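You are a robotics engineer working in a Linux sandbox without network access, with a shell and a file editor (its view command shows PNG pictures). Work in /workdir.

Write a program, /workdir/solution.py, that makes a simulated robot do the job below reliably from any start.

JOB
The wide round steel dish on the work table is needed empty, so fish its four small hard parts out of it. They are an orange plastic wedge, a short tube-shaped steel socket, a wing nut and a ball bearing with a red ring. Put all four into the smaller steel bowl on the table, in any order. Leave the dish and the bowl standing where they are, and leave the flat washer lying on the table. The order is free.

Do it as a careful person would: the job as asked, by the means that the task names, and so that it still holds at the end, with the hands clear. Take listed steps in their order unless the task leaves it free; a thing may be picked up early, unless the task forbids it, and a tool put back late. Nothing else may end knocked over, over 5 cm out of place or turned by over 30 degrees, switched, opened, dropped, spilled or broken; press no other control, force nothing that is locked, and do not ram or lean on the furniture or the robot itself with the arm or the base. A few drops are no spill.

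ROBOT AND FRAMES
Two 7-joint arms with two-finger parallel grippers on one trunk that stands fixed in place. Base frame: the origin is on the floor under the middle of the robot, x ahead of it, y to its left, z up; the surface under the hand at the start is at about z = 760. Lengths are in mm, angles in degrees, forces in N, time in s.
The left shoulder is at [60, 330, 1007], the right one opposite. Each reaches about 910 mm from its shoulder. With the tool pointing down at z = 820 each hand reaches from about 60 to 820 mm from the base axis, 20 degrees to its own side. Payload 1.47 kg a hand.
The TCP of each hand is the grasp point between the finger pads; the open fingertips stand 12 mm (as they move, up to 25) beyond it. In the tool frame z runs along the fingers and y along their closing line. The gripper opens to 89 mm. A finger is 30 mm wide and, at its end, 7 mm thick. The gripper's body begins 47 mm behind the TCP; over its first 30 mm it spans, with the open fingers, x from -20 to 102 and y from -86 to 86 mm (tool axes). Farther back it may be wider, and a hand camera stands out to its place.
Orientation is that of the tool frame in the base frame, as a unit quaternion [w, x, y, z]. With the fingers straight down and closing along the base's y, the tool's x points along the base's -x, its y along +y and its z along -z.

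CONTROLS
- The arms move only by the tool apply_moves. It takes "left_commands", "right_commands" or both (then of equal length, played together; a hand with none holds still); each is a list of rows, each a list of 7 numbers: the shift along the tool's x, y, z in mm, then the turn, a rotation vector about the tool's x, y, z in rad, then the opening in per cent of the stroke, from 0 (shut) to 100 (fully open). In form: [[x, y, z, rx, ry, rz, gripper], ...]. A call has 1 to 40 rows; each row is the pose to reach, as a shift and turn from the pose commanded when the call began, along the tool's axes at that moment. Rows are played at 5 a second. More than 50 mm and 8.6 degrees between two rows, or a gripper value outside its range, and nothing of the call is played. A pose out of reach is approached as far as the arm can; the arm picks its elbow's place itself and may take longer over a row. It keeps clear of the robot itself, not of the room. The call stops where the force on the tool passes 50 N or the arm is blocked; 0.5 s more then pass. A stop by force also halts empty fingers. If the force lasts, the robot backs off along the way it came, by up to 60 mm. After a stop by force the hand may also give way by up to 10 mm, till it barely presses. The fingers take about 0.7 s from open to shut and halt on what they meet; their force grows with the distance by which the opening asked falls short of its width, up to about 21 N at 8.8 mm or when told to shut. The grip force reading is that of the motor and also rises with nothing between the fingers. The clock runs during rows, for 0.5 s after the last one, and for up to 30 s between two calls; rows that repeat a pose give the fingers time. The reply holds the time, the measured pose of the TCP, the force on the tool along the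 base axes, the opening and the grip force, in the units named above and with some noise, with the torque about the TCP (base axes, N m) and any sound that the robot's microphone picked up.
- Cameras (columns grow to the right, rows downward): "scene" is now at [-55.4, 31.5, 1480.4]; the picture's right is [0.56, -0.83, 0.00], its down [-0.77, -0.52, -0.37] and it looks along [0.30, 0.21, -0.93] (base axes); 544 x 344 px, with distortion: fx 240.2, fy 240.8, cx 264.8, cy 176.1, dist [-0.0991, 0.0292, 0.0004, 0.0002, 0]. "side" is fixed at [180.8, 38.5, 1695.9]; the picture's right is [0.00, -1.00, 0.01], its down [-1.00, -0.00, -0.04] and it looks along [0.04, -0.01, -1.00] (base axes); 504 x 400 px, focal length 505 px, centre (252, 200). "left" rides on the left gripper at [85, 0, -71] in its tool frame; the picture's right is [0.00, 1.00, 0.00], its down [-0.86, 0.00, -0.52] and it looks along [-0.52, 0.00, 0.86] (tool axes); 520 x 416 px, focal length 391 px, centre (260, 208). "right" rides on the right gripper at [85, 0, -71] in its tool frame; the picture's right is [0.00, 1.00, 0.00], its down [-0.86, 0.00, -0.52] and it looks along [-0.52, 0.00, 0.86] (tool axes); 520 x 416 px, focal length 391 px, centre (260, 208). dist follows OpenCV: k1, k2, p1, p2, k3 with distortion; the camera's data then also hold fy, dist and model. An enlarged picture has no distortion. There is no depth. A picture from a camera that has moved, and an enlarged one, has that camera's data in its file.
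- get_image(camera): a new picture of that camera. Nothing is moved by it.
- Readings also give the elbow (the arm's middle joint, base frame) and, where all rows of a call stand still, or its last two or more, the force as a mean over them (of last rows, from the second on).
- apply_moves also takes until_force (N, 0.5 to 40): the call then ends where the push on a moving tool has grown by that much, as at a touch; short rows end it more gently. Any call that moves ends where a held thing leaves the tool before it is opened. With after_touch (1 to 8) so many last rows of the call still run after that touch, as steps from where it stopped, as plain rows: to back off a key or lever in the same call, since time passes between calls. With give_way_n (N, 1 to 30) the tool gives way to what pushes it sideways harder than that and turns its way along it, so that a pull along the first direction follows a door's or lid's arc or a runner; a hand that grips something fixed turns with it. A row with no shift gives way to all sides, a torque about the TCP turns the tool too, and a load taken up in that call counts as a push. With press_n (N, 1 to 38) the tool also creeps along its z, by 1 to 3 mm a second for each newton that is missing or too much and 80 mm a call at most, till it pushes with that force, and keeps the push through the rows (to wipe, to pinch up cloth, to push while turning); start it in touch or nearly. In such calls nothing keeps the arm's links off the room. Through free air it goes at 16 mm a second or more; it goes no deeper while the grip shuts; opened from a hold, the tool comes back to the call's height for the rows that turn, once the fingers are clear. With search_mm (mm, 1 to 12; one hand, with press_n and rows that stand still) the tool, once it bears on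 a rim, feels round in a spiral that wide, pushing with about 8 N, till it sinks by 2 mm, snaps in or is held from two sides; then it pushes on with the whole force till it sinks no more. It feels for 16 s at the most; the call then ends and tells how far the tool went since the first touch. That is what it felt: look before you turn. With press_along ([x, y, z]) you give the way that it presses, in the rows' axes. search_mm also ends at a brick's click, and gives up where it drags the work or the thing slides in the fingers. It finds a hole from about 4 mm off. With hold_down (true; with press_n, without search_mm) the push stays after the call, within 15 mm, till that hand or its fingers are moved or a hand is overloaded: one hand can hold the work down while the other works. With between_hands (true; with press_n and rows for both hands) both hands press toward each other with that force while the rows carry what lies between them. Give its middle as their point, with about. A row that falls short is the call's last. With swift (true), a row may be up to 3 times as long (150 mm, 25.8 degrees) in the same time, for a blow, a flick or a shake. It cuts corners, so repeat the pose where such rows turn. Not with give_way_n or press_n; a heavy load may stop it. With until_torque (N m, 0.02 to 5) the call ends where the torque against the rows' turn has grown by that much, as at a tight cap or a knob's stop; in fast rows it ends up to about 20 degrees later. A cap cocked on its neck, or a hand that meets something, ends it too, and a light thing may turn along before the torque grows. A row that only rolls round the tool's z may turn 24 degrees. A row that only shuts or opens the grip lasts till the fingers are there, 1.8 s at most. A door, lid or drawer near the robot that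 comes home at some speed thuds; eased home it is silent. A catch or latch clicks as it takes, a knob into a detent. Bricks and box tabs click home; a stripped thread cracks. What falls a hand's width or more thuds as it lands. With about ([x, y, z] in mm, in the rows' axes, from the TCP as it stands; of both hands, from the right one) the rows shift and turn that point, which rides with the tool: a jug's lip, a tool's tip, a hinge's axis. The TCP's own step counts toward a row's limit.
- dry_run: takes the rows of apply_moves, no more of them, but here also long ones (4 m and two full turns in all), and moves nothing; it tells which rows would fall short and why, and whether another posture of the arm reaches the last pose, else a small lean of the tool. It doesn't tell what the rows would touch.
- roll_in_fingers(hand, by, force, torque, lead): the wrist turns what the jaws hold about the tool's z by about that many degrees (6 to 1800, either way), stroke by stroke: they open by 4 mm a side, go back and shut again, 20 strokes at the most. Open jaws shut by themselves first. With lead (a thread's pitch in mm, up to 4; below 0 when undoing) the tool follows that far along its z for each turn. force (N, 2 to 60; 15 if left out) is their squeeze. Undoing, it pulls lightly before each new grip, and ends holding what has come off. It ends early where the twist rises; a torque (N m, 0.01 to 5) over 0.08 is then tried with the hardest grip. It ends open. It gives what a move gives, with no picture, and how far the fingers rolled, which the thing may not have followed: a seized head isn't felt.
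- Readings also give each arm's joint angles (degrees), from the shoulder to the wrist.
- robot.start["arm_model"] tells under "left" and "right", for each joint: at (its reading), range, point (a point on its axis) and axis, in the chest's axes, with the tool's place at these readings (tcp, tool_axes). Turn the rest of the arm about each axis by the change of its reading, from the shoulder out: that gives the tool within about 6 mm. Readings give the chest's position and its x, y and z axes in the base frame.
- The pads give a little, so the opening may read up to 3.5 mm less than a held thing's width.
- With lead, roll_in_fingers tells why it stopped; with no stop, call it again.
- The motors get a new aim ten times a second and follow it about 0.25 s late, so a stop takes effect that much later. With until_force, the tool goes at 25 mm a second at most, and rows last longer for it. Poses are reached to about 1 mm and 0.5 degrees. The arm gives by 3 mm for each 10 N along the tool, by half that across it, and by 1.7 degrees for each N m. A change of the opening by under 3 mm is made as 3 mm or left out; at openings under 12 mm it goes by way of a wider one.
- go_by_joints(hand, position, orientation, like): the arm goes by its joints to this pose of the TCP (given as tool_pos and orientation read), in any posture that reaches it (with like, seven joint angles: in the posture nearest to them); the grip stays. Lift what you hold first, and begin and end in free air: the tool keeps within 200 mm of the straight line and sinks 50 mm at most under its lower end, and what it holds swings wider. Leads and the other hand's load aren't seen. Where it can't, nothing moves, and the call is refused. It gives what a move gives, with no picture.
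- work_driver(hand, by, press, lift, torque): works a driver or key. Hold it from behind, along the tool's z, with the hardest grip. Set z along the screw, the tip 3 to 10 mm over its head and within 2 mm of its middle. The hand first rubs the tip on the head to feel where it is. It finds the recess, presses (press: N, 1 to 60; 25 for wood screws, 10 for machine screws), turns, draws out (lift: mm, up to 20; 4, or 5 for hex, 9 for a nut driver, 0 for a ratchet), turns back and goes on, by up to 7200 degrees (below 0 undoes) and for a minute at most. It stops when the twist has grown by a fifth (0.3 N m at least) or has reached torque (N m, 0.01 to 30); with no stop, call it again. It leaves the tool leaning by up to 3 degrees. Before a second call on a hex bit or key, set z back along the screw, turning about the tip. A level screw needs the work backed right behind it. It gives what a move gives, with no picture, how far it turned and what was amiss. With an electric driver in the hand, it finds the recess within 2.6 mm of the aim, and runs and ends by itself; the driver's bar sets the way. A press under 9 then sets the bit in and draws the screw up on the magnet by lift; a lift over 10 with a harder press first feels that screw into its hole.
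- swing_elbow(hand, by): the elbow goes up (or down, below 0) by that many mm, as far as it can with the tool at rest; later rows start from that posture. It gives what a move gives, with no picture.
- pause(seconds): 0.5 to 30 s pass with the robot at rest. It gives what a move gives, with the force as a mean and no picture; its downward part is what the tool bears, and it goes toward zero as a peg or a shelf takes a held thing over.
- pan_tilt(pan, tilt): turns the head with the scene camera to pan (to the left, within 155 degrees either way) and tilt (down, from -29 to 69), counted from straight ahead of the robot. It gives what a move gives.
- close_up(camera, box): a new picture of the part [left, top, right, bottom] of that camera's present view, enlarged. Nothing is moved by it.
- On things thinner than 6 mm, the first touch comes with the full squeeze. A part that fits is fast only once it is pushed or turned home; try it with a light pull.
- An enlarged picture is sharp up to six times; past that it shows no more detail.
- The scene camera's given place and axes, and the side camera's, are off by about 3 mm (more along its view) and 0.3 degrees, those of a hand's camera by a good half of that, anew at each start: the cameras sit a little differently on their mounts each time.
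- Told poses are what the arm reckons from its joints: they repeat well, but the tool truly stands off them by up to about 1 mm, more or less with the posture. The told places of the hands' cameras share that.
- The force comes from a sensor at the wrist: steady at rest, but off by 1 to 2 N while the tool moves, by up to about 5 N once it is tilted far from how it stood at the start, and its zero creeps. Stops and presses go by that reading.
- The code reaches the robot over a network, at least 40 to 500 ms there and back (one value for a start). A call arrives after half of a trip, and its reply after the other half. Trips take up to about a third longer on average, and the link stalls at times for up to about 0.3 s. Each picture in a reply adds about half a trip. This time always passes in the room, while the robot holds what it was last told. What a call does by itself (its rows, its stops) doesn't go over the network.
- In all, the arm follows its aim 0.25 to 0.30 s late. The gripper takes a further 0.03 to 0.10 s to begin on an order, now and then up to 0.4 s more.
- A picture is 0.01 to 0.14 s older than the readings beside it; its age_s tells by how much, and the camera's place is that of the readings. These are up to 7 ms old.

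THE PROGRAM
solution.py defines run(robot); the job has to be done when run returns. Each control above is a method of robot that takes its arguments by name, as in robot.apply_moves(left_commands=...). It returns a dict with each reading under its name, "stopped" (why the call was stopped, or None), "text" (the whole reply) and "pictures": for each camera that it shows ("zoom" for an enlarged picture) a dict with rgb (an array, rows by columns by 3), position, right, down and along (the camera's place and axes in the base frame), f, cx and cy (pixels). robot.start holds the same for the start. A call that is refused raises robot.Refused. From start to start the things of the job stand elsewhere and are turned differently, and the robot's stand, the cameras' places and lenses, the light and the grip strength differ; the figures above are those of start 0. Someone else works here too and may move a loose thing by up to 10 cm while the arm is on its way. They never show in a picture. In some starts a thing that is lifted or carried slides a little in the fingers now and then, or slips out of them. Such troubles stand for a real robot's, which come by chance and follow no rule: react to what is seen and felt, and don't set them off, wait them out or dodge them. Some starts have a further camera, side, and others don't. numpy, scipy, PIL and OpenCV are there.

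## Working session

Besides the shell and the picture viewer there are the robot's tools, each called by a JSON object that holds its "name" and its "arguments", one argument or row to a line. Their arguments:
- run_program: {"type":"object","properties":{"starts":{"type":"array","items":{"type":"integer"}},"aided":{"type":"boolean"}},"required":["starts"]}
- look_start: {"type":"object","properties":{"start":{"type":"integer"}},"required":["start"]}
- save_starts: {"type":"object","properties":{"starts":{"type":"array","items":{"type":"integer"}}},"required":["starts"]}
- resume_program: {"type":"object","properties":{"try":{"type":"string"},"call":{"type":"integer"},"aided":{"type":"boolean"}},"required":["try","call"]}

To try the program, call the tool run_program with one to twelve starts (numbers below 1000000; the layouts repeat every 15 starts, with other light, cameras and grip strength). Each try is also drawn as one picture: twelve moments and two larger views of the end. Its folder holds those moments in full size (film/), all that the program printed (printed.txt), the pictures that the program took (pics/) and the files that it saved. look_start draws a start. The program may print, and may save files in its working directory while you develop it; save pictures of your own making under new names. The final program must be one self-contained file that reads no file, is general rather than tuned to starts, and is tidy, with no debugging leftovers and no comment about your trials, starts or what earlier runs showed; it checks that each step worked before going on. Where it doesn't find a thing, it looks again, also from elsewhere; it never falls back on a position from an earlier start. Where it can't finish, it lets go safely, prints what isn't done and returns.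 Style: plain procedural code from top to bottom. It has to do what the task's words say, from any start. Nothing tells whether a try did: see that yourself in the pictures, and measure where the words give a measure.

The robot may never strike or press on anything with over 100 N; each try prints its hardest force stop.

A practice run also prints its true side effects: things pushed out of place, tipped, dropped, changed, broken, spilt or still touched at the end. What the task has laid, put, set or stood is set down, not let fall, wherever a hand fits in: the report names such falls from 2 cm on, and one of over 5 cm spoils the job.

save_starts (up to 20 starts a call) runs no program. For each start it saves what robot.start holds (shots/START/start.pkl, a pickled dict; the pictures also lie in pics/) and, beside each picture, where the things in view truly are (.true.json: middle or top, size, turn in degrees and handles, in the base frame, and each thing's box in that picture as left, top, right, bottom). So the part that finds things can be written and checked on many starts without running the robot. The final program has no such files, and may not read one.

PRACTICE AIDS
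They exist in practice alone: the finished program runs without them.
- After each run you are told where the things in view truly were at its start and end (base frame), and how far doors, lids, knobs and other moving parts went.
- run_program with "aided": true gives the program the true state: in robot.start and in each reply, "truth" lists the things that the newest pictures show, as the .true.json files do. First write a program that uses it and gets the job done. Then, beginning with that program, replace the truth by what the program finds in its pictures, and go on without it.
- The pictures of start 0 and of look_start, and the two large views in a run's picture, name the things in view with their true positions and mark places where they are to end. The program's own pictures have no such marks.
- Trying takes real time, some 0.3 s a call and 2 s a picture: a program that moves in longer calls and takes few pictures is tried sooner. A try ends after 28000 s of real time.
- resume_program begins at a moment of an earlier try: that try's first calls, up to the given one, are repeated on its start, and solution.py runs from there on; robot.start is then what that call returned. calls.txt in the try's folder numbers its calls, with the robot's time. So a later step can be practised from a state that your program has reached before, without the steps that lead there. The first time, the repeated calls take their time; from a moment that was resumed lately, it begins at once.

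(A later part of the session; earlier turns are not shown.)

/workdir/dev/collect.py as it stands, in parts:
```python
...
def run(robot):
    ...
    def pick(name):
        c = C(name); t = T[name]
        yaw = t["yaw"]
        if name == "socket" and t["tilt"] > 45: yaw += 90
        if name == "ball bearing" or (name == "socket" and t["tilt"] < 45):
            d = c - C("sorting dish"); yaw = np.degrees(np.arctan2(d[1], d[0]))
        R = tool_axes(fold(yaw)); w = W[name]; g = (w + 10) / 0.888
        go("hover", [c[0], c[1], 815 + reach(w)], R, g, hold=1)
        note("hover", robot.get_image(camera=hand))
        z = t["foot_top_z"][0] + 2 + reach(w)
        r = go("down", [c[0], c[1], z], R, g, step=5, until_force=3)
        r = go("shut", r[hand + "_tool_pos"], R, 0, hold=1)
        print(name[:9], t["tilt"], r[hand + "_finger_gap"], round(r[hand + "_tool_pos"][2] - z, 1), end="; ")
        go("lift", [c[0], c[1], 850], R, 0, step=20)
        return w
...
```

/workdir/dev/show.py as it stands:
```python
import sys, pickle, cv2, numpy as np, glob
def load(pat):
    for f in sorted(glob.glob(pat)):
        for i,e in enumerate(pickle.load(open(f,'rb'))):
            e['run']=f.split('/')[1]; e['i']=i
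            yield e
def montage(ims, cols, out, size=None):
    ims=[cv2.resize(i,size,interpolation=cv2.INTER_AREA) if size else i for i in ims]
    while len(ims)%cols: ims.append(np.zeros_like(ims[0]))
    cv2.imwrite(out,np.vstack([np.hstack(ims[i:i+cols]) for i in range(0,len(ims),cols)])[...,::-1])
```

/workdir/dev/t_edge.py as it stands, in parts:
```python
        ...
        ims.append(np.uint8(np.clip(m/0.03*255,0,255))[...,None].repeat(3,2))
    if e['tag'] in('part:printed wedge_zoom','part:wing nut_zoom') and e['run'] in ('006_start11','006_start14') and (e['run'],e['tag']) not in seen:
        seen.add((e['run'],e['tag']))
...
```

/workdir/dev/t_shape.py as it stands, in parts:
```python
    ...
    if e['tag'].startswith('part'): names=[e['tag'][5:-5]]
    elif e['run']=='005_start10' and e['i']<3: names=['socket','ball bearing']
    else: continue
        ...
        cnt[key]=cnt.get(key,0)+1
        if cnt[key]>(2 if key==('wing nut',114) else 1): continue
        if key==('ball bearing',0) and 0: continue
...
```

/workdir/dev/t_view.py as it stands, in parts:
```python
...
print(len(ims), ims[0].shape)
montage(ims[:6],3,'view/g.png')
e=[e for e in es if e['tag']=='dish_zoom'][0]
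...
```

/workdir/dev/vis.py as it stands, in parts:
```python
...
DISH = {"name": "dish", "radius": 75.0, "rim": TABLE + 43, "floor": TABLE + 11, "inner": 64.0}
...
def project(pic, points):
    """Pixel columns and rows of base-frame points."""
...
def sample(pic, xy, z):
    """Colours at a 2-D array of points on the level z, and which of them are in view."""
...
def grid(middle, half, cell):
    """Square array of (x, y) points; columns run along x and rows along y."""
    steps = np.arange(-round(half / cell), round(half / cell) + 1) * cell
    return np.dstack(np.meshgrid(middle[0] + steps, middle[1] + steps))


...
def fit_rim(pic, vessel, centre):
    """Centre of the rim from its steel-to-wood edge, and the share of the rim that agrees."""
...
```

```bash
cd /workdir; cat > dev/parts.py <<'E'
import cv2, numpy as np
from vis import *
CELL = 0.5

def circle(radius, corners=24):
    a = np.arange(corners) * 2 * np.pi / corners
    return radius * np.column_stack([np.cos(a), np.sin(a)])

def box(length, width, x=0.0):
    return np.array([[-1, -1], [1, -1], [1, 1], [-1, 1]]) * [length / 2, width / 2] + [x, 0]

WING = np.array([[7, -5.5], [16.5, 3], [18.7, 7], [17.5, 9.5], [14.5, 9.7], [6, 1]])
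HUB = np.array([[-8, -9], [8, -9], [6.3, 0.5], [-6.3, 0.5]])
SHAPES = {
    "bearing flat": dict(part="ball bearing", period=5, lines=[(circle(r), 12) for r in (21, 17.3, 13.3, 10)]),
    "socket standing": dict(part="socket", period=60, lines=[(circle(9), 28), (circle(7.5, 6), 28)]),
    "socket lying": dict(part="socket", period=180, lines=[(box(28, 18.3), 9)]),
    "nut upright": dict(part="wing nut", period=180, lines=[(circle(3.5), 9), (circle(6.5), 9), (box(13, 3.2, 12.5), 14), (box(13, 3.2, -12.5), 14)]),
    "nut inverted": dict(part="wing nut", period=180, lines=[(circle(3.7), 19), (circle(8), 19), (box(10, 3.2, 13.5), 9), (box(10, 3.2, -13.5), 9)]),
    "nut lying": dict(part="wing nut", period=360, lines=[(HUB, 7), (WING, 5), (WING * [-1, 1], 5)]),
    "wedge flat": dict(part="printed wedge", period=180, lines=[(box(24.5, 15.6), 5)]),
    "washer": dict(part="washer", period=5, lines=[(circle(12), 3), (circle(6.5), 3)]),
}

def turn(yaw):
    c, s = np.cos(np.radians(yaw)), np.sin(np.radians(yaw))
    return np.array([[c, -s], [s, c]])

def edge_points(shape):
    out = []
    for corners, height in shape["lines"]:
        loop = np.vstack([corners, corners[:1]])
        sides = np.diff(loop, axis=0)
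        run = np.append(0, np.cumsum(np.linalg.norm(sides, axis=1)))
        for s in np.arange(0.7, run[-1], 1.5):
            k = np.searchsorted(run, s) - 1
            out.append([np.interp(s, run, loop[:, 0]), np.interp(s, run, loop[:, 1]), height, np.degrees(np.arctan2(sides[k, 1], sides[k, 0])) + 90])
    return np.array(out)

def outside(shape, points):
    """Distance of points (in the shape's frame) outside its outline."""
    return np.array([-max(cv2.pointPolygonTest(np.float32(c), tuple(map(float, p)), True) for c, _ in shape["lines"]) for p in points])

for shape in SHAPES.values():
    shape["edges"] = edge_points(shape)
    pts = grid((0, 0), 28, 2.0).reshape(-1, 2)
    d = outside(shape, pts)
    shape["halo"] = pts[(d > 2.5) & (d < 4.5)]
    shape["body"] = pts[d < -1]

EPS = [0.012, 1.1, 3.0, 0.5]
def edge_field(pic, xy, z):
    colour, seen = sample(pic, xy, z)
    level = np.log(colour + 25)
    band = cv2.GaussianBlur(level, (0, 0), EPS[1]) - cv2.GaussianBlur(level, (0, 0), EPS[2])
    gradient = (cv2.Sobel(band, -1, 1, 0) + 1j * cv2.Sobel(band, -1, 0, 1)) / 8
    power = (np.abs(gradient) ** 2).mean(axis=2)
    return (gradient ** 2).mean(axis=2) / (power + EPS[0] ** 2) * seen

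PAD = int(28 / CELL)
def shifted_mean(layers, points, yaw):
    size = len(layers[0]) - 2 * PAD
    total = np.zeros((size, size), np.float32)
    for layer, (col, row) in zip(layers, np.rint(points @ turn(yaw).T / CELL).astype(int) + PAD):
        total += layer[row:row + size, col:col + size]
    return total / len(points)

def find_parts(pic, middle, half, floor, free, least):
    xy = grid(middle, half + 28, CELL)
    open_ = free(xy)
    heights = {h for s in SHAPES.values() for _, h in s["lines"]}
    fields = {h: edge_field(pic, xy, floor + h) for h in heights}
    colour, seen = sample(pic, xy, floor + 9)
    warm = np.float32(np.clip(((colour[..., 0] - colour[..., 2]) / (colour[..., 0] + 20) - 0.25) / 0.2, 0, 1))
    found = []
    while True:
        layers = {h: [np.float32((f * np.exp(-2j * np.radians(a))).real * open_) for a in range(0, 180, 15)] for h, f in fields.items()}
        busy = np.float32(np.abs(fields[9]) ** 2 * open_)
        best = (least, None)
        for key, shape in SHAPES.items():
            if shape["part"] in [SHAPES[f["key"]]["part"] for f in found]: continue
            for yaw in range(0, shape["period"], 5):
                e = shape["edges"]
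                edge = shifted_mean([layers[h][round((n + yaw) / 15) % 12] for h, n in e[:, 2:]], e[:, :2], yaw)
                halo = shifted_mean([busy] * len(shape["halo"]), shape["halo"], yaw)
                tone = shifted_mean([warm] * len(shape["body"]), shape["body"], yaw)
                wrong = np.clip((0.8 - tone) if shape["part"] == "printed wedge" else tone - 0.7, 0, 1)
                score = edge - EPS[3] * halo - wrong
                i = np.unravel_index(score.argmax(), score.shape)
                if score[i] > best[0]:
                    best = (score[i], dict(key=key, xy=xy[i[0] + PAD, i[1] + PAD], yaw=yaw, score=score[i], edge=edge[i], halo=halo[i], tone=tone[i]))
        if best[1] is None: return found
        f = best[1]; found.append(f)
        mask = np.zeros(xy.shape[:2], np.uint8)
        for c, _ in SHAPES[f["key"]]["lines"]:
            cv2.fillPoly(mask, [np.int32(np.rint((c @ turn(f["yaw"]).T + f["xy"] - xy[0, 0]) / CELL))], 1)
        open_ = open_ & (cv2.distanceTransform(1 - mask, cv2.DIST_L2, 3) * CELL > 1.5)
E
cat > dev/t_match.py <<'E'
import sys,time; sys.path.insert(0,'dev')
from show import *; from parts import *
import parts
from multiprocessing import Pool
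cv2.setNumThreads(1)
if len(sys.argv)>1: parts.EPS[:]=map(float,sys.argv[1:5])
def key_of(t):
    n=t['name']; tl=t['tilt']
    if n=='ball bearing': return 'bearing flat' if tl<10 or tl>170 else 'bearing tilt'
    if n=='socket': return 'socket standing' if tl<20 or tl>160 else 'socket lying'
    if n=='wing nut': return 'nut upright' if tl<25 else 'nut inverted' if tl>155 else 'nut lying'
    if n=='washer': return 'washer'
    return 'wedge flat'
from collections import defaultdict
def one(e):
    pic=e['pictures']['zoom']; tr=e['truth']; d=np.array(tr['sorting dish']['centre'][:2]); b=np.array(tr['magnetic parts bowl']['centre'][:2])
    mid=pic['position'][:2]
    indish=np.linalg.norm(mid-d)<70
    if indish:
        c,share,_=fit_rim(pic,DISH,d)
        if share>0.3: d=c
        fs=find_parts(pic,d,58,771,lambda xy:np.linalg.norm(xy-d,axis=2)<63,0.15)
    else:
        fs=find_parts(pic,mid,58,760,lambda xy:(np.linalg.norm(xy-d,axis=2)>80)&(np.linalg.norm(xy-b,axis=2)>52),0.15)
    out=[]; where='dish' if indish else 'table'
    for f in fs:
        t=tr.get(SHAPES[f['key']]['part'])
        good=t is not None and np.linalg.norm(f['xy']-t['centre'][:2])<7 and key_of(t)==f['key']
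        out.append((where,f['key'],bool(good),f['score'],f['edge'],f['halo'],f['tone'],e['run'][4:],e['i']))
    for n in('ball bearing','socket','wing nut','printed wedge','washer'):
        if n not in tr: continue
        c=np.array(tr[n]['centre']); u,v=project(pic,c)
        if not(60<u<460 and 60<v<356) or np.abs(c[:2]-(d if indish else mid)).max()>54: continue
        if indish!=(np.linalg.norm(c[:2]-d)<70) or np.linalg.norm(c[:2]-b)<45: continue
        if not any(o[1]==key_of(tr[n]) and o[2] for o in out): out.append((where,key_of(tr[n]),'missed',0,0,0,0,e['run'][4:],e['i']))
    return out
es=[e for e in load('runs/00[56]*/log.pkl') if (e['tag'].startswith('part') and e['tag'].endswith('zoom') or e['tag'] in('dish_zoom','table_zoom','lost_zoom')) and not (e['tag']=='dish_zoom' and e['run'].startswith('005') and 9<e['i']<17)]
t0=time.time()
R=sum(Pool(2).map(one,es),[])
print(len(es),time.time()-t0)
for k in sorted({r[:2] for r in R}):
    g=[r for r in R if r[:2]==k and r[2] is True]; f=sorted([r for r in R if r[:2]==k and r[2] is False],key=lambda r:-r[3]); m=[r[-2:] for r in R if r[:2]==k and r[2]=='missed']
    print(*k,len(g),np.round(np.percentile([x[3] for x in g],[0,25,50]),2) if g else '','tone',np.round(np.percentile([x[6] for x in g],[0,100]),2) if g else '','| false',[(round(float(x[3]),2),)+x[-2:] for x in f[:3]],'| missed',m)
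E
python dev/t_match.py
```

```text
110 101.34494042396545
dish bearing flat 22 [0.39 0.68 0.73] tone [0.3  0.47] | false [] | missed []
dish nut inverted 2 [0.52 0.55 0.59] tone [0.02 0.04] | false [(0.48, 'start7', 2), (0.48, 'start2', 6), (0.41, 'start11', 10)] | missed [('start16', 24)]
dish nut lying 15 [0.24 0.39 0.47] tone [0.   0.06] | false [(0.18, 'start7', 22), (0.17, 'start2', 20), (0.17, 'start13', 38)] | missed []
dish nut upright 18 [0.45 0.49 0.53] tone [0.   0.19] | false [(0.21, 'start11', 24), (0.18, 'start10', 17), (0.18, 'start7', 26)] | missed [('start2', 6), ('start7', 2), ('start11', 10)]
dish socket lying 20 [0.36 0.46 0.52] tone [0.02 0.23] | false [(0.3, 'start11', 32), (0.27, 'start10', 17), (0.27, 'start2', 20)] | missed [('start16', 24)]
dish socket standing 16 [0.55 0.6  0.62] tone [0.04 0.52] | false [(0.6, 'start16', 24), (0.22, 'start12', 34), (0.19, 'start6', 20)] | missed [('start5', 2)]
dish washer 0  tone  | false [(0.55, 'start5', 2), (0.36, 'start4', 6), (0.35, 'start7', 6)] | missed []
dish wedge flat 42 [0.58 0.77 0.85] tone [1. 1.] | false [] | missed []
table bearing flat 18 [0.29 0.77 0.79] tone [0.53 0.66] | false [(0.22, 'start11', 6)] | missed []
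table nut inverted 0  tone  | false [(0.4, 'start13', 30), (0.2, 'start13', 12)] | missed []
table nut lying 10 [0.19 0.38 0.41] tone [0.1  0.78] | false [(0.23, 'start16', 30), (0.21, 'start12', 38), (0.2, 'start16', 38)] | missed []
table nut upright 4 [0.49 0.51 0.58] tone [0.31 0.41] | false [] | missed []
table socket lying 15 [0.35 0.54 0.61] tone [0.36 0.5 ] | false [(0.24, 'start15', 6), (0.24, 'start15', 34), (0.23, 'start15', 8)] | missed []
table socket standing 0  tone  | false [(0.26, 'start2', 10), (0.21, 'start14', 30), (0.2, 'start16', 38)] | missed []
table washer 0  tone  | false [(0.19, 'start14', 10), (0.17, 'start14', 12), (0.16, 'start15', 36)] | missed []
table wedge flat 10 [0.43 0.65 0.68] tone [0.94 1.  ] | false [(0.36, 'start14', 32), (0.34, 'start13', 8), (0.34, 'start11', 34)] | missed []
```

```bash
cd /workdir; cat > dev/t_case.py <<'E'
import sys; sys.path.insert(0,'dev')
from show import *; from parts import *
cases=[a.split(':') for a in sys.argv[1:]]
es={(e['run'][4:],str(e['i'])):e for e in load('runs/00[56]*/log.pkl')}
ims=[]
for r,i in cases:
    e=es['start'+r,i]
    pic=e['pictures']['zoom']; tr=e['truth']; d=np.array(tr['sorting dish']['centre'][:2]); b=np.array(tr['magnetic parts bowl']['centre'][:2])
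    mid=pic['position'][:2]
    indish=np.linalg.norm(mid-d)<70
    if indish:
        c,share,_=fit_rim(pic,DISH,d)
        if share>0.3: d=c
        fs=find_parts(pic,d,58,771,lambda xy:np.linalg.norm(xy-d,axis=2)<63,0.15)
    else:
        fs=find_parts(pic,mid,58,760,lambda xy:(np.linalg.norm(xy-d,axis=2)>80)&(np.linalg.norm(xy-b,axis=2)>52),0.15)
    im=pic['rgb'].copy()
    for f in fs:
        for c,h in SHAPES[f['key']]['lines']:
            P=np.column_stack([c@turn(f['yaw']).T+f['xy'],np.full(len(c),(771 if indish else 760)+h)])
            cv2.polylines(im,[np.int32(np.column_stack(project(pic,P))*8-4)],True,(0,255,0),1,cv2.LINE_AA,3)
        u,v=project(pic,[*f['xy'],775]); cv2.putText(im,'%s %.2f e%.2f h%.2f t%.2f'%(f['key'],f['score'],f['edge'],f['halo'],f['tone']),(max(0,int(u)-120),int(v)-45),0,0.45,(0,255,255),1)
    cv2.putText(im,r+':'+i,(3,14),0,0.5,(255,255,255),1); ims.append(im)
montage(ims,3,'view/g.png')
E
sed -i "s/'| missed',m)/'| missed',m,'low',[x[-2:] for x in sorted(g,key=lambda r:r[3])[:2]])/" dev/t_match.py; python dev/t_match.py | grep -o "^[a-z]* [a-z]* [a-z]*\|low.*" | paste - - 
```

```text
dish bearing flat	low [('start14', 22), ('start13', 24)]
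dish nut inverted	low [('start16', 20), ('start16', 22)]
dish nut lying	low [('start14', 20), ('start14', 24)]
dish nut upright	low [('start13', 24), ('start2', 2)]
dish socket lying	low [('start12', 20), ('start14', 20)]
dish socket standing	low [('start5', 6), ('start9', 2)]
dish washer 	low []
dish wedge flat	low [('start11', 22), ('start12', 24)]
table bearing flat	low [('start15', 36), ('start14', 30)]
table nut inverted	low []
table nut lying	low [('start14', 8), ('start16', 12)]
table nut upright	low [('start13', 10), ('start12', 10)]
table socket lying	low [('start16', 10), ('start13', 30)]
table socket standing	low []
table washer 	low []
table wedge flat	low [('start16', 38), ('start14', 14)]
```

```bash
cd /workdir; python dev/t_case.py 16:24 7:2 5:2 13:30 14:8 14:20 14:32 15:36 14:22
```

```text
(no output)
```

View /workdir/view/g.png

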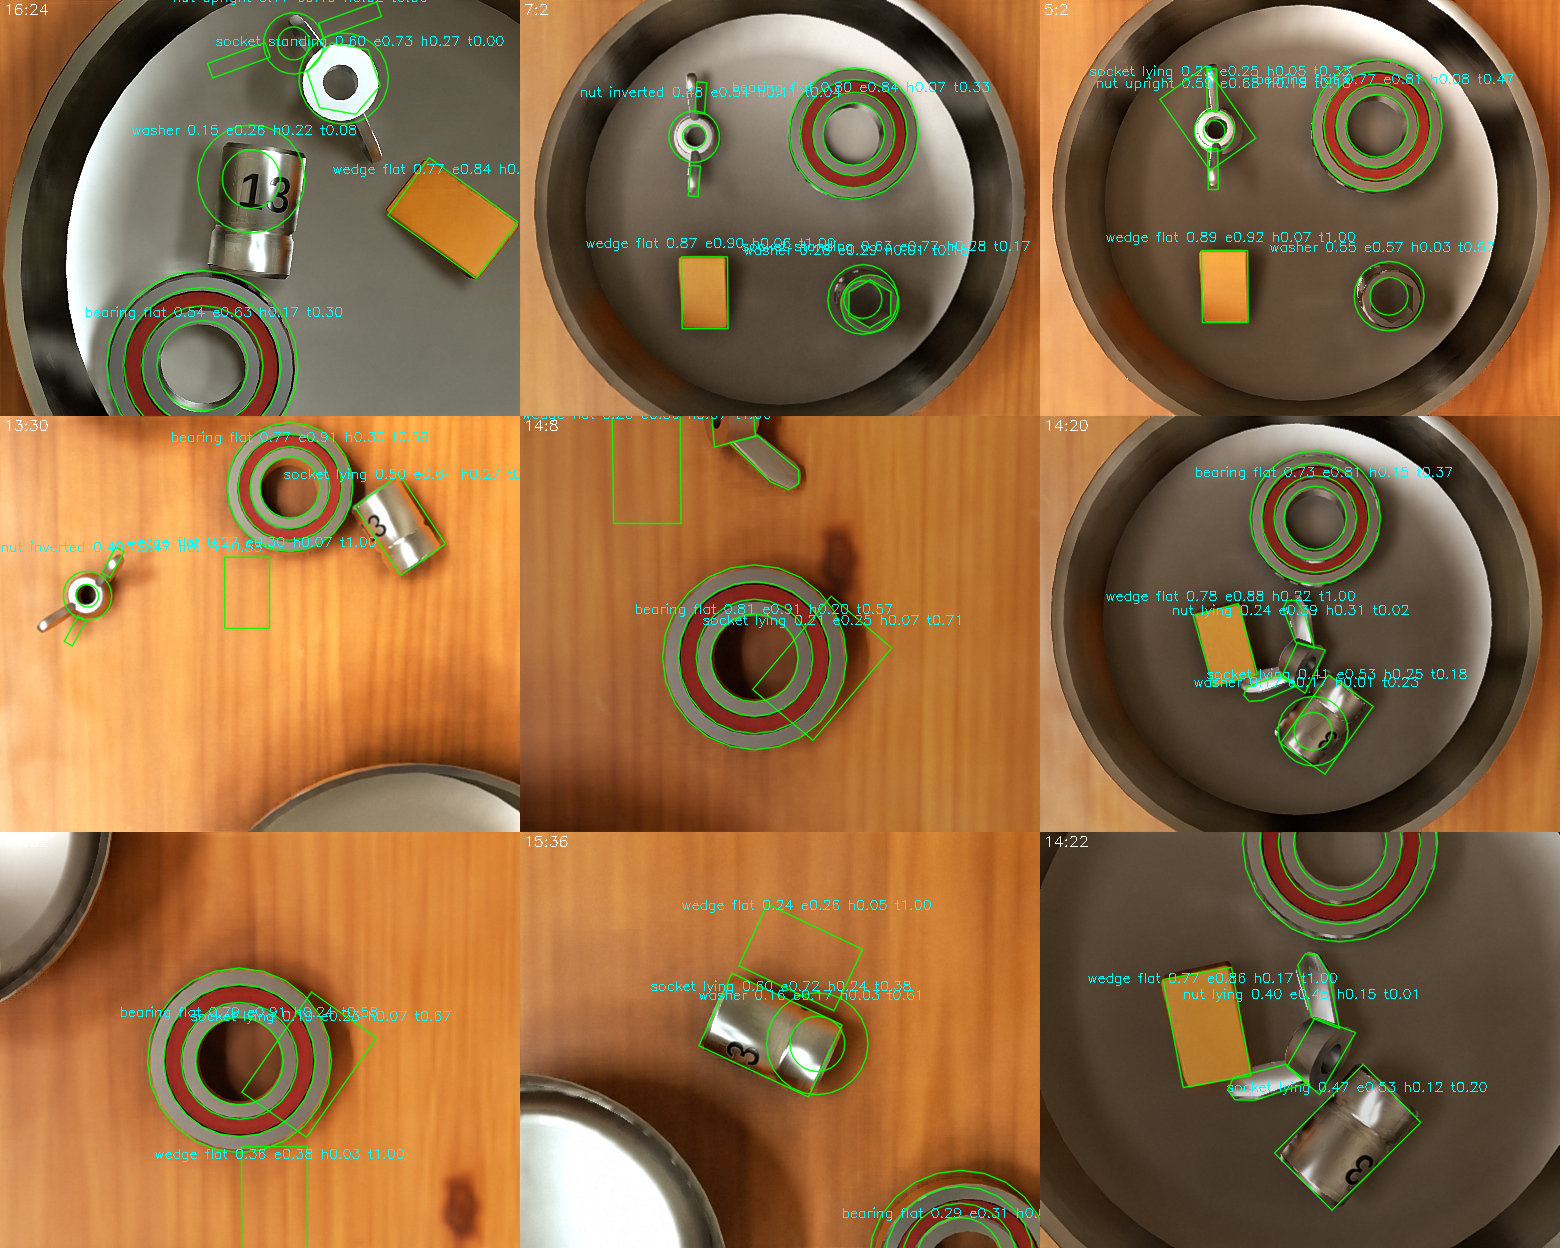

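```bash
cd /workdir; cat > dev/t_avg.py <<'E'
import sys; sys.path.insert(0,'dev')
from show import *; from parts import *
from collections import defaultdict
acc=defaultdict(list)
for e in load('runs/00[56]*/log.pkl'):
    if not(e['tag'].endswith('zoom') and e['tag'][:4] in('part','dish')): continue
    pic=e['pictures']['zoom']; tr=e['truth']
    for n,key in (('wing nut',None),('socket',None),('printed wedge','wedge flat')):
        if n not in tr: continue
        t=tr[n]; c=np.array(t['centre'][:2])
        if np.linalg.norm(c-pic['position'][:2])>(45 if t['tilt']==0 and n=='socket' else 16): continue
        if key is None: key={('wing nut',0):'nut upright',('wing nut',180):'nut inverted',('socket',0):'socket standing',('socket',90):'socket lying'}.get((n,t['tilt']),'nut lying')
        keep=dict(SHAPES); SHAPES.clear(); SHAPES[key]=keep[key]
        floor=t['foot_top_z'][0]
        fs=find_parts(pic,c,7,floor,lambda xy:np.ones(xy.shape[:2],bool),0.1)
        SHAPES.update(keep)
        if not fs: continue
        f=fs[0]; h=SHAPES[key]['lines'][0][1]
        xy=grid((0,0),24,CELL)@turn(f['yaw']).T+f['xy']
        acc[key,t['tilt']].append(edge_field(pic,xy,floor+h))
ims=[]
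for (key,tilt),v in acc.items():
    m=np.abs(np.mean(v,axis=0)); im=cv2.resize(np.uint8(m*255),None,fx=4,fy=4,interpolation=cv2.INTER_CUBIC)[...,None].repeat(3,2)
    for c,h in SHAPES[key]['lines']: cv2.polylines(im,[np.int32((c*8+193.5)*8)],True,(255,0,0),1,cv2.LINE_AA,3)
    for k in range(-20,21,5):
        for j in range(-20,21,5): cv2.circle(im,(194+k*8,194+j*8),1,(0,255,0),-1)
    cv2.putText(im,'%s %d n=%d'%(key,tilt,len(v)),(3,14),0,0.5,(0,255,255),1); ims.append(im)
montage(ims,4,'view/g.png')
E
python dev/t_avg.py
```

```text
Traceback (most recent call last):
  File "/workdir/dev/t_avg.py", line 15, in <module>
    fs=find_parts(pic,c,7,floor,lambda xy:np.ones(xy.shape[:2],bool),0.1)
  File "/workdir/dev/parts.py", line 78, in find_parts
    busy = np.float32(np.abs(fields[9]) ** 2 * open_)
                             ~~~~~~^^^
KeyError: 9
```

View /workdir/view/g.png

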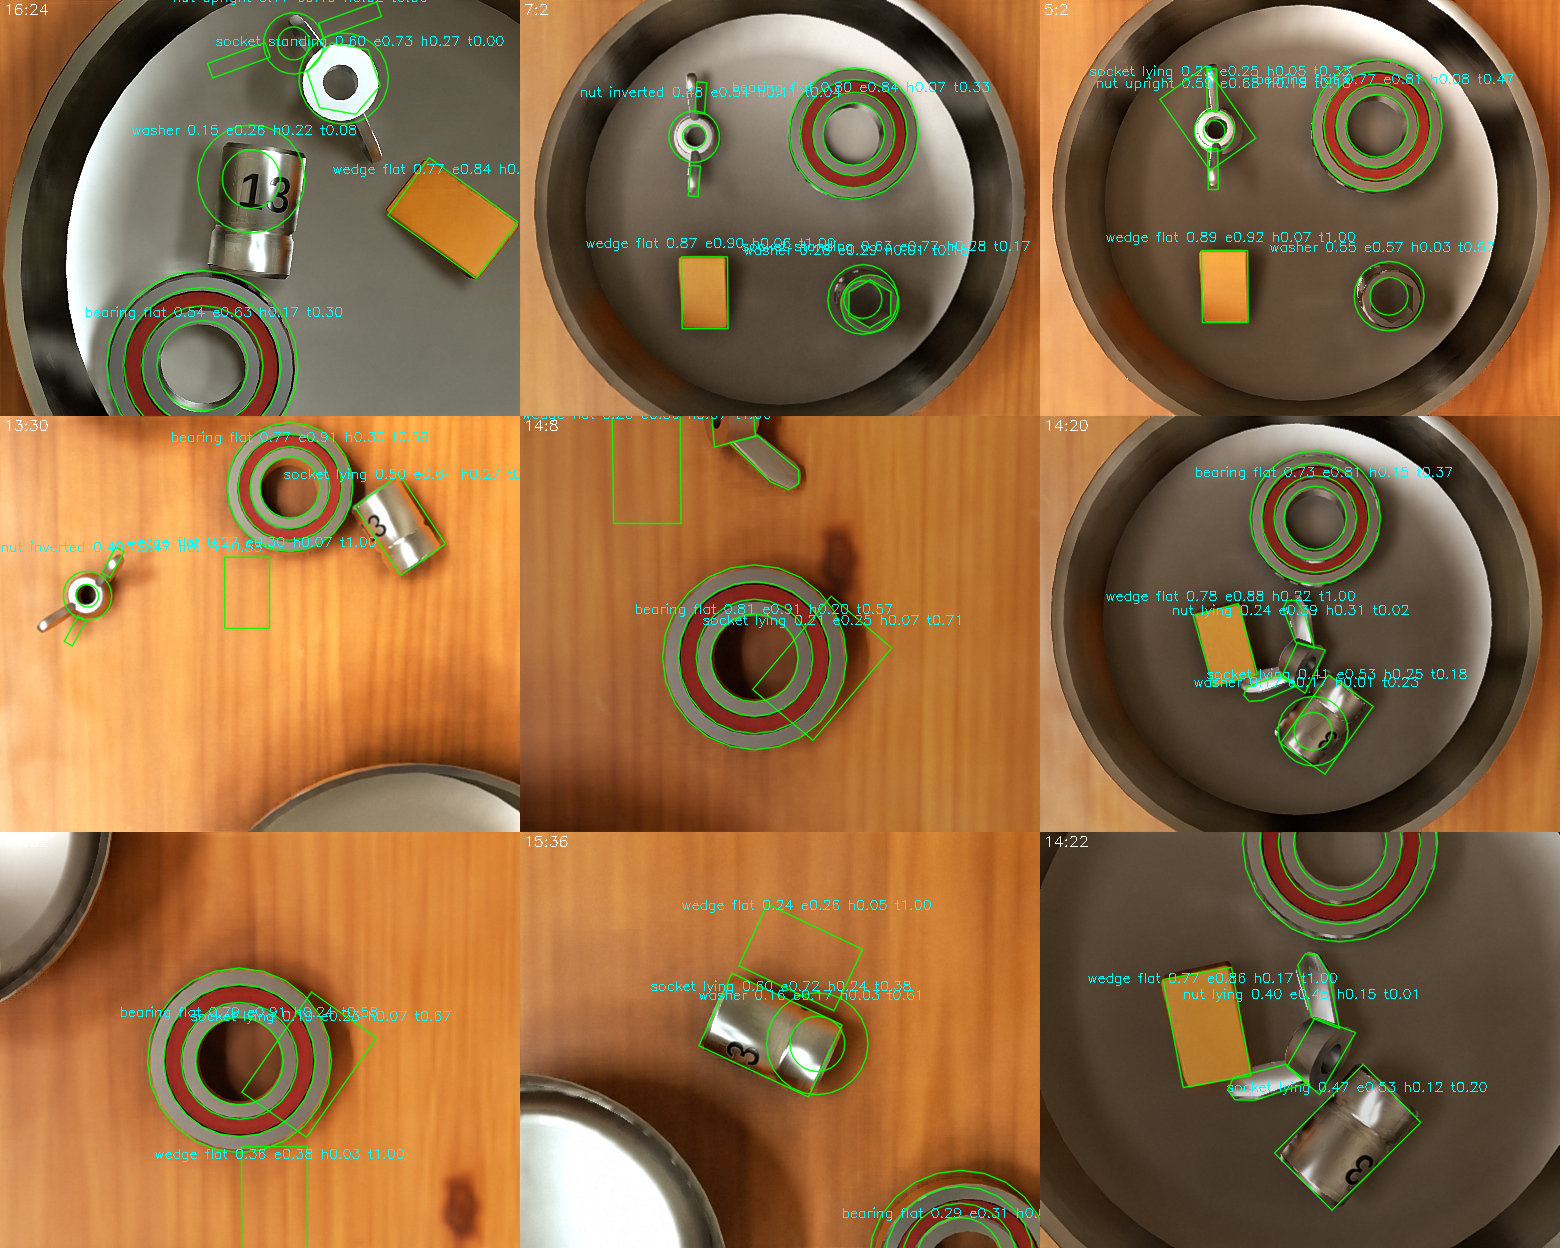

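```bash
cd /workdir; sed -i 's/for _, h in s\["lines"\]}$/for _, h in s["lines"]} | {9}/' dev/parts.py; python dev/t_avg.py && echo ok
```

```text
ok
```

View /workdir/view/g.png

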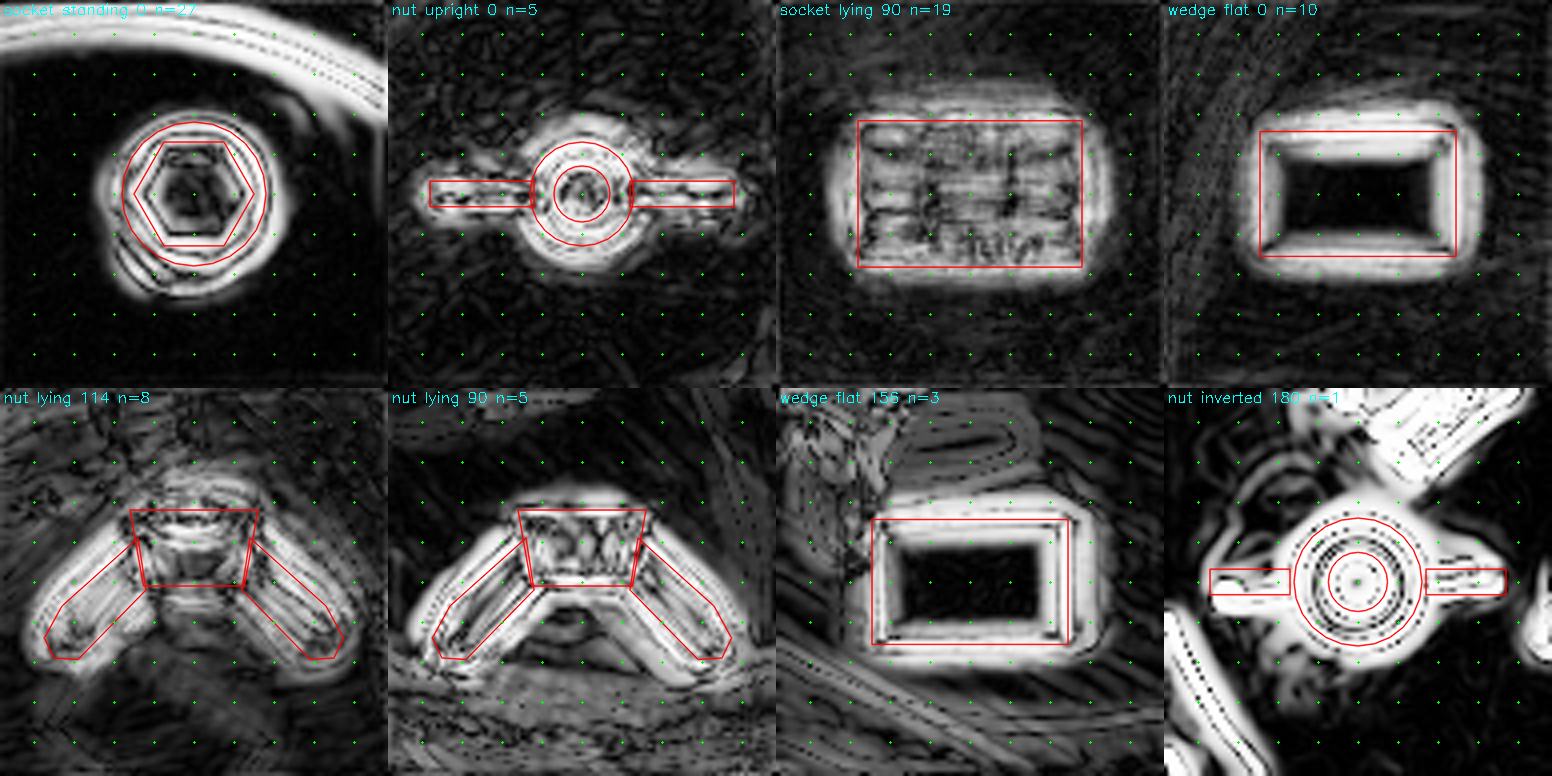

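```bash
cd /workdir; python - <<'E'
import re
s=open('dev/parts.py').read()
a=s.index('EPS = ['); b=s.index('PAD = ')
s=s[:a]+'''EPS = [0.006, 1.0, 3.0, 0.5]
def edge_field(pic, xy, z):
    colour, seen = sample(pic, xy, z)
    level = cv2.GaussianBlur(np.log(colour + 25), (0, 0), EPS[1])
    gradient = (cv2.Sobel(level, -1, 1, 0) + 1j * cv2.Sobel(level, -1, 0, 1)) / 8
    doubled = (gradient ** 2).mean(axis=2)
    steepness = np.sqrt(np.abs(doubled))
    ridge = np.maximum(steepness - cv2.GaussianBlur(steepness, (0, 0), EPS[2]), 0)
    return doubled / (np.abs(doubled) + 1e-9) * ridge ** 2 / (ridge ** 2 + EPS[0] ** 2) * seen

'''+s[b:]
s=s.replace("[np.float32((f * np.exp(-2j * np.radians(a))).real * open_) for a","[cv2.dilate(np.float32((f * np.exp(-2j * np.radians(a))).real * open_), np.ones((2, 2)) if 0 else cv2.getStructuringElement(cv2.MORPH_CROSS, (3, 3))) for a")
open('dev/parts.py','w').write(s)
E
python dev/t_avg.py && echo ok
```

```text
ok
```

View /workdir/view/g.png

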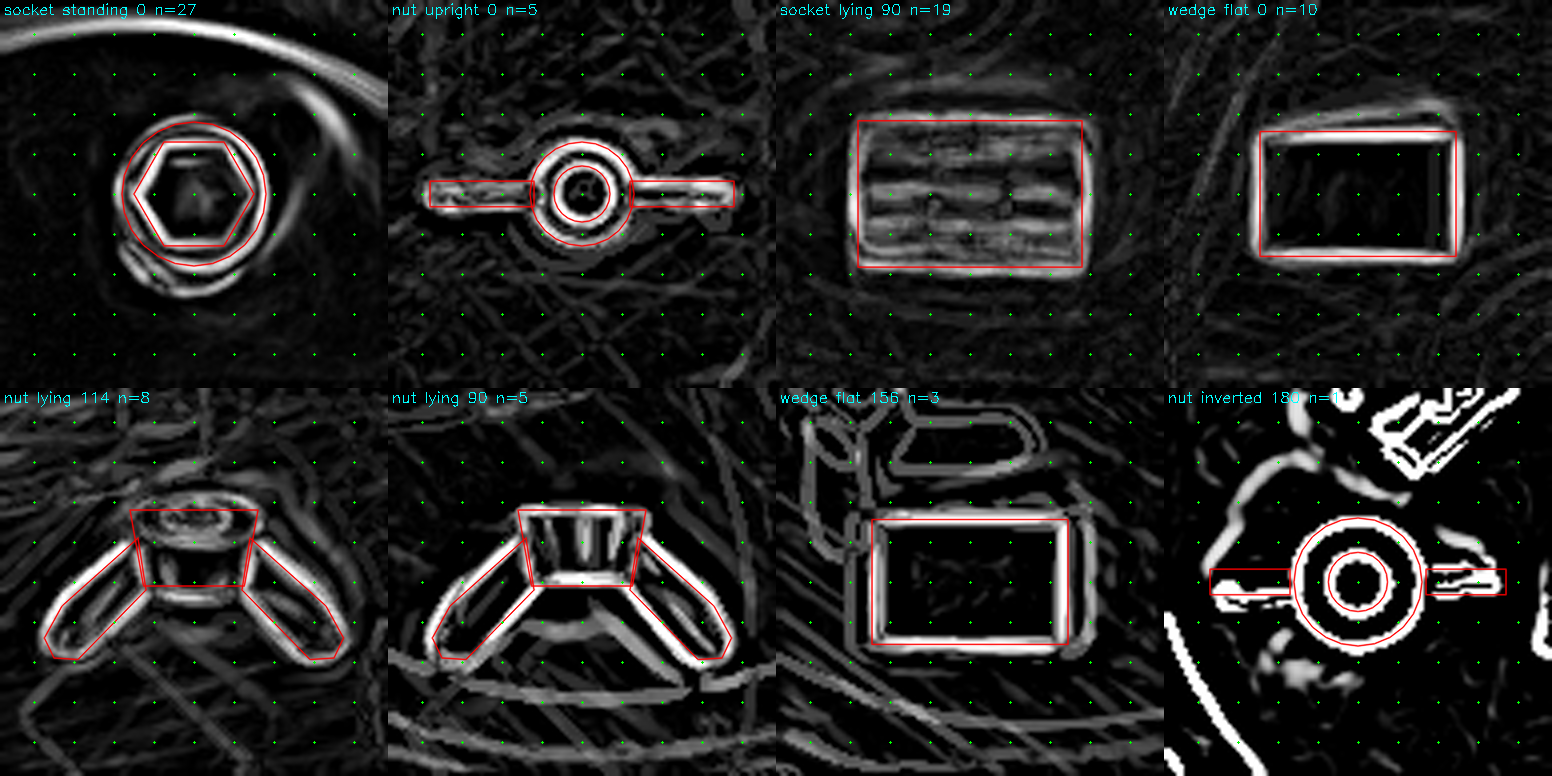

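```bash
cd /workdir; cat > dev/parts.py <<'E'
import cv2, numpy as np
from vis import *
CELL = 0.5

def circle(radius, height, corners=24):
    a = np.arange(corners) * 2 * np.pi / corners
    return np.column_stack([radius * np.cos(a), radius * np.sin(a), np.full(corners, height)])

def box(x0, x1, width, h0, h1):
    return np.array([[x0, -width / 2, h0], [x1, -width / 2, h1], [x1, width / 2, h1], [x0, width / 2, h0]])

def pair(outline):
    return [np.array(outline), np.array(outline) * [-1, 1, 1]]

WINGS = pair([[7, -5.5, 6], [16.5, 3, 6], [18.7, 7, 6], [17.5, 9.5, 6], [14.5, 9.7, 6], [6, 1, 6]])
SHAPES = {
    "bearing flat": dict(part="ball bearing", period=5, lines=[circle(r, 12) for r in (21, 17.3, 13.3, 10)]),
    "socket standing": dict(part="socket", period=60, lines=[circle(9, 27), circle(7.5, 27, 6)], plain=circle(3.7, 27)),
    "socket lying": dict(part="socket", period=180, lines=[box(-14.3, 14.3, 18.6, 9, 9)]),
    "nut upright": dict(part="wing nut", period=180, lines=[circle(3.4, 9), circle(6.2, 9), *pair(box(6, 19, 3.2, 9, 17))]),
    "nut inverted": dict(part="wing nut", period=180, lines=[circle(3.7, 18), circle(8, 18), *pair(box(8.5, 18.5, 3.2, 13, 4))]),
    "nut lying": dict(part="wing nut", period=360, lines=[np.array([[-8, -9, 9], [8, -9, 9], [6.3, 0, 9], [-6.3, 0, 9]]), *WINGS]),
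    "nut tipped": dict(part="wing nut", period=360, lines=[circle(8, 9) * [1, 0.41, 1] - [0, 7.8, 0], np.array([[-7.5, -5, 9], [7.5, -5, 9], [6.3, 1.6, 9], [-6.3, 1.6, 9]]), *WINGS]),
    "wedge flat": dict(part="printed wedge", period=180, lines=[box(-12.2, 12.2, 15.4, 6, 6)], plain=box(-8, 8, 9, 6, 6)),
    "washer": dict(part="washer", period=5, lines=[circle(12, 3), circle(6.5, 3)], plain=circle(9.2, 3)),
}

def turn(yaw):
    c, s = np.cos(np.radians(yaw)), np.sin(np.radians(yaw))
    return np.array([[c, -s], [s, c]])

def edge_points(lines):
    out = []
    for corners in lines:
        loop = np.vstack([corners, corners[:1]])
        sides = np.diff(loop[:, :2], axis=0)
        run = np.append(0, np.cumsum(np.linalg.norm(sides, axis=1)))
        for s in np.arange(0.7, run[-1], 1.5):
            k = np.searchsorted(run, s) - 1
            out.append([*(np.interp(s, run, column) for column in loop.T), np.degrees(np.arctan2(sides[k, 1], sides[k, 0])) + 90])
    return np.array(out)

def outside(shape, points):
    """Distance of points (in the shape's frame) outside its outline."""
    return np.array([-max(cv2.pointPolygonTest(np.float32(c[:, :2]), tuple(map(float, p)), True) for c in shape["lines"]) for p in points])

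for shape in SHAPES.values():
    shape["edges"] = edge_points(shape["lines"])
    pts = grid((0, 0), 28, 2.0).reshape(-1, 2)
    d = outside(shape, pts)
    shape["halo"] = pts[(d > 2) & (d < 4.5)]
    shape["body"] = pts[d < -1]

EPS = [0.006, 1.0, 3.0, 0.7]
def edge_field(pic, xy, z):
    colour, seen = sample(pic, xy, z)
    level = cv2.GaussianBlur(np.log(colour + 25), (0, 0), EPS[1])
    gradient = (cv2.Sobel(level, -1, 1, 0) + 1j * cv2.Sobel(level, -1, 0, 1)) / 8
    doubled = (gradient ** 2).mean(axis=2)
    steepness = np.sqrt(np.abs(doubled))
    ridge = np.maximum(steepness - cv2.GaussianBlur(steepness, (0, 0), EPS[2]), 0)
    return doubled / (np.abs(doubled) + 1e-9) * ridge ** 2 / (ridge ** 2 + EPS[0] ** 2) * seen

PAD = int(28 / CELL)
def shifted_mean(layers, points, yaw):
    size = len(layers[0]) - 2 * PAD
    total = np.zeros((size, size), np.float32)
    for layer, (col, row) in zip(layers, np.rint(points[:, :2] @ turn(yaw).T / CELL).astype(int) + PAD):
        total += layer[row:row + size, col:col + size]
    return total / len(points)

CROSS = cv2.getStructuringElement(cv2.MORPH_CROSS, (3, 3))
def find_parts(pic, middle, half, floor, free, least, skip=()):
    xy = grid(middle, half + 28, CELL)
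    open_ = free(xy)
    fields = {h: edge_field(pic, xy, floor + 3 * h) for h in (1, 2, 3, 4, 5, 6, 9)}
    colour, seen = sample(pic, xy, floor + 9)
    warm = np.float32(np.clip(((colour[..., 0] - colour[..., 2]) / (colour[..., 0] + 20) - 0.25) / 0.2, 0, 1))
    taken = np.zeros(xy.shape[:2], np.uint8)
    found = []
    while True:
        layers = {h: [cv2.dilate(np.float32((f * np.exp(-2j * np.radians(a))).real * open_), CROSS) for a in range(0, 180, 15)] for h, f in fields.items()}
        busy = {h: np.float32(np.abs(f) * open_) for h, f in fields.items()}
        best = (least, None)
        for key, shape in SHAPES.items():
            if shape["part"] in [SHAPES[f["key"]]["part"] for f in found] + list(skip): continue
            e = shape["edges"]
            top = round(e[0, 2] / 3)
            plain = edge_points([shape["plain"]]) if "plain" in shape else None
            for yaw in range(0, shape["period"], 5):
                edge = shifted_mean([layers[round(h / 3)][round((n + yaw) / 15) % 12] for h, n in e[:, 2:]], e, yaw)
                halo = shifted_mean([busy[top]] * len(shape["halo"]), shape["halo"], yaw)
                tone = shifted_mean([warm] * len(shape["body"]), shape["body"], yaw)
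                over = shifted_mean([taken] * len(shape["body"]), shape["body"], yaw)
                wrong = np.clip((0.8 - tone) if shape["part"] == "printed wedge" else tone - 0.7, 0, 1)
                score = edge - EPS[3] * halo - wrong - 0.5 * over
                if plain is not None: score -= 0.5 * shifted_mean([busy[top]] * len(plain), plain, yaw)
                i = np.unravel_index(score.argmax(), score.shape)
                if score[i] > best[0]:
                    best = (score[i], dict(key=key, xy=xy[i[0] + PAD, i[1] + PAD], yaw=yaw, score=score[i], edge=edge[i], halo=halo[i], tone=tone[i]))
        if best[1] is None: return found
        f = best[1]; found.append(f)
        for c in SHAPES[f["key"]]["lines"]:
            cv2.fillPoly(taken, [np.int32(np.rint((c[:, :2] @ turn(f["yaw"]).T + f["xy"] - xy[0, 0]) / CELL))], 1)
        open_ = open_ & (cv2.distanceTransform(1 - taken, cv2.DIST_L2, 3) * CELL > 1.5)
E
sed -i "s/and key_of(t)==f\['key'\]/and key_of(t)==f['key'].replace('tipped','lying')/; s/out.append((where,f\['key'\],/out.append((where,f['key'].replace('tipped','lying'),/" dev/t_match.py
sed -i "s/for c,h in SHAPES\[f\['key'\]\]\['lines'\]:/for c in SHAPES[f['key']]['lines']:/; s/P=np.column_stack(\[c@turn(f\['yaw'\]).T+f\['xy'\],np.full(len(c),(771 if indish else 760)+h)\])/P=np.column_stack([c[:,:2]@turn(f['yaw']).T+f['xy'],(771 if indish else 760)+c[:,2]])/" dev/t_case.py
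python dev/t_match.py | sed 's/start//g'
```

```text
110 156.3186206817627
dish bearing flat 22 [0.44 0.75 0.84] tone [0.29 0.47] | false [] | missed [] low [('13', 24), ('14', 22)]
dish nut inverted 3 [0.76 0.76 0.76] tone [0.02 0.04] | false [] | missed [] low [('16', 24), ('16', 20)]
dish nut lying 15 [0.6  0.66 0.69] tone [0.   0.08] | false [(0.28, '11', 24), (0.21, '12', 36), (0.2, '10', 17)] | missed [] low [('14', 24), ('14', 22)]
dish nut upright 21 [0.57 0.61 0.67] tone [0.   0.19] | false [(0.2, '10', 23), (0.18, '4', 20), (0.18, '2', 26)] | missed [] low [('11', 10), ('13', 24)]
dish socket lying 22 [0.29 0.59 0.65] tone [0.02 0.32] | false [(0.4, '11', 10), (0.3, '10', 17), (0.26, '7', 26)] | missed [] low [('11', 22), ('14', 38)]
dish socket standing 17 [0.61 0.71 0.73] tone [0.04 0.53] | false [(0.24, '12', 34), (0.21, '12', 22), (0.18, '10', 23)] | missed [] low [('2', 6), ('9', 2)]
dish washer 0  tone  | false [(0.19, '16', 22), (0.16, '11', 10)] | missed [] low []
dish wedge flat 42 [0.63 0.89 0.92] tone [1. 1.] | false [] | missed [] low [('11', 22), ('12', 24)]
table bearing flat 17 [0.63 0.84 0.86] tone [0.53 0.65] | false [] | missed [] low [('14', 30), ('12', 32)]
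table nut inverted 0  tone  | false [(0.48, '13', 30)] | missed [] low []
table nut lying 10 [0.27 0.6  0.64] tone [0.09 0.77] | false [(0.37, '15', 36), (0.36, '11', 6), (0.35, '12', 38)] | missed [] low [('14', 8), ('16', 12)]
table nut upright 4 [0.62 0.62 0.66] tone [0.31 0.38] | false [(0.26, '13', 12)] | missed [] low [('13', 10), ('12', 10)]
table socket lying 15 [0.35 0.55 0.6 ] tone [0.34 0.59] | false [(0.33, '12', 38), (0.28, '13', 34), (0.26, '13', 14)] | missed [] low [('16', 10), ('13', 30)]
table washer 0  tone  | false [(0.24, '15', 36)] | missed [] low []
table wedge flat 10 [0.5  0.73 0.79] tone [0.94 1.  ] | false [(0.4, '14', 8), (0.4, '15', 36), (0.4, '16', 8)] | missed [] low [('16', 38), ('14', 10)]
```

```bash
cd /workdir; python dev/t_case.py 11:10 13:30 15:36 16:38 16:10 11:6 && echo ok
```

```text
ok
```

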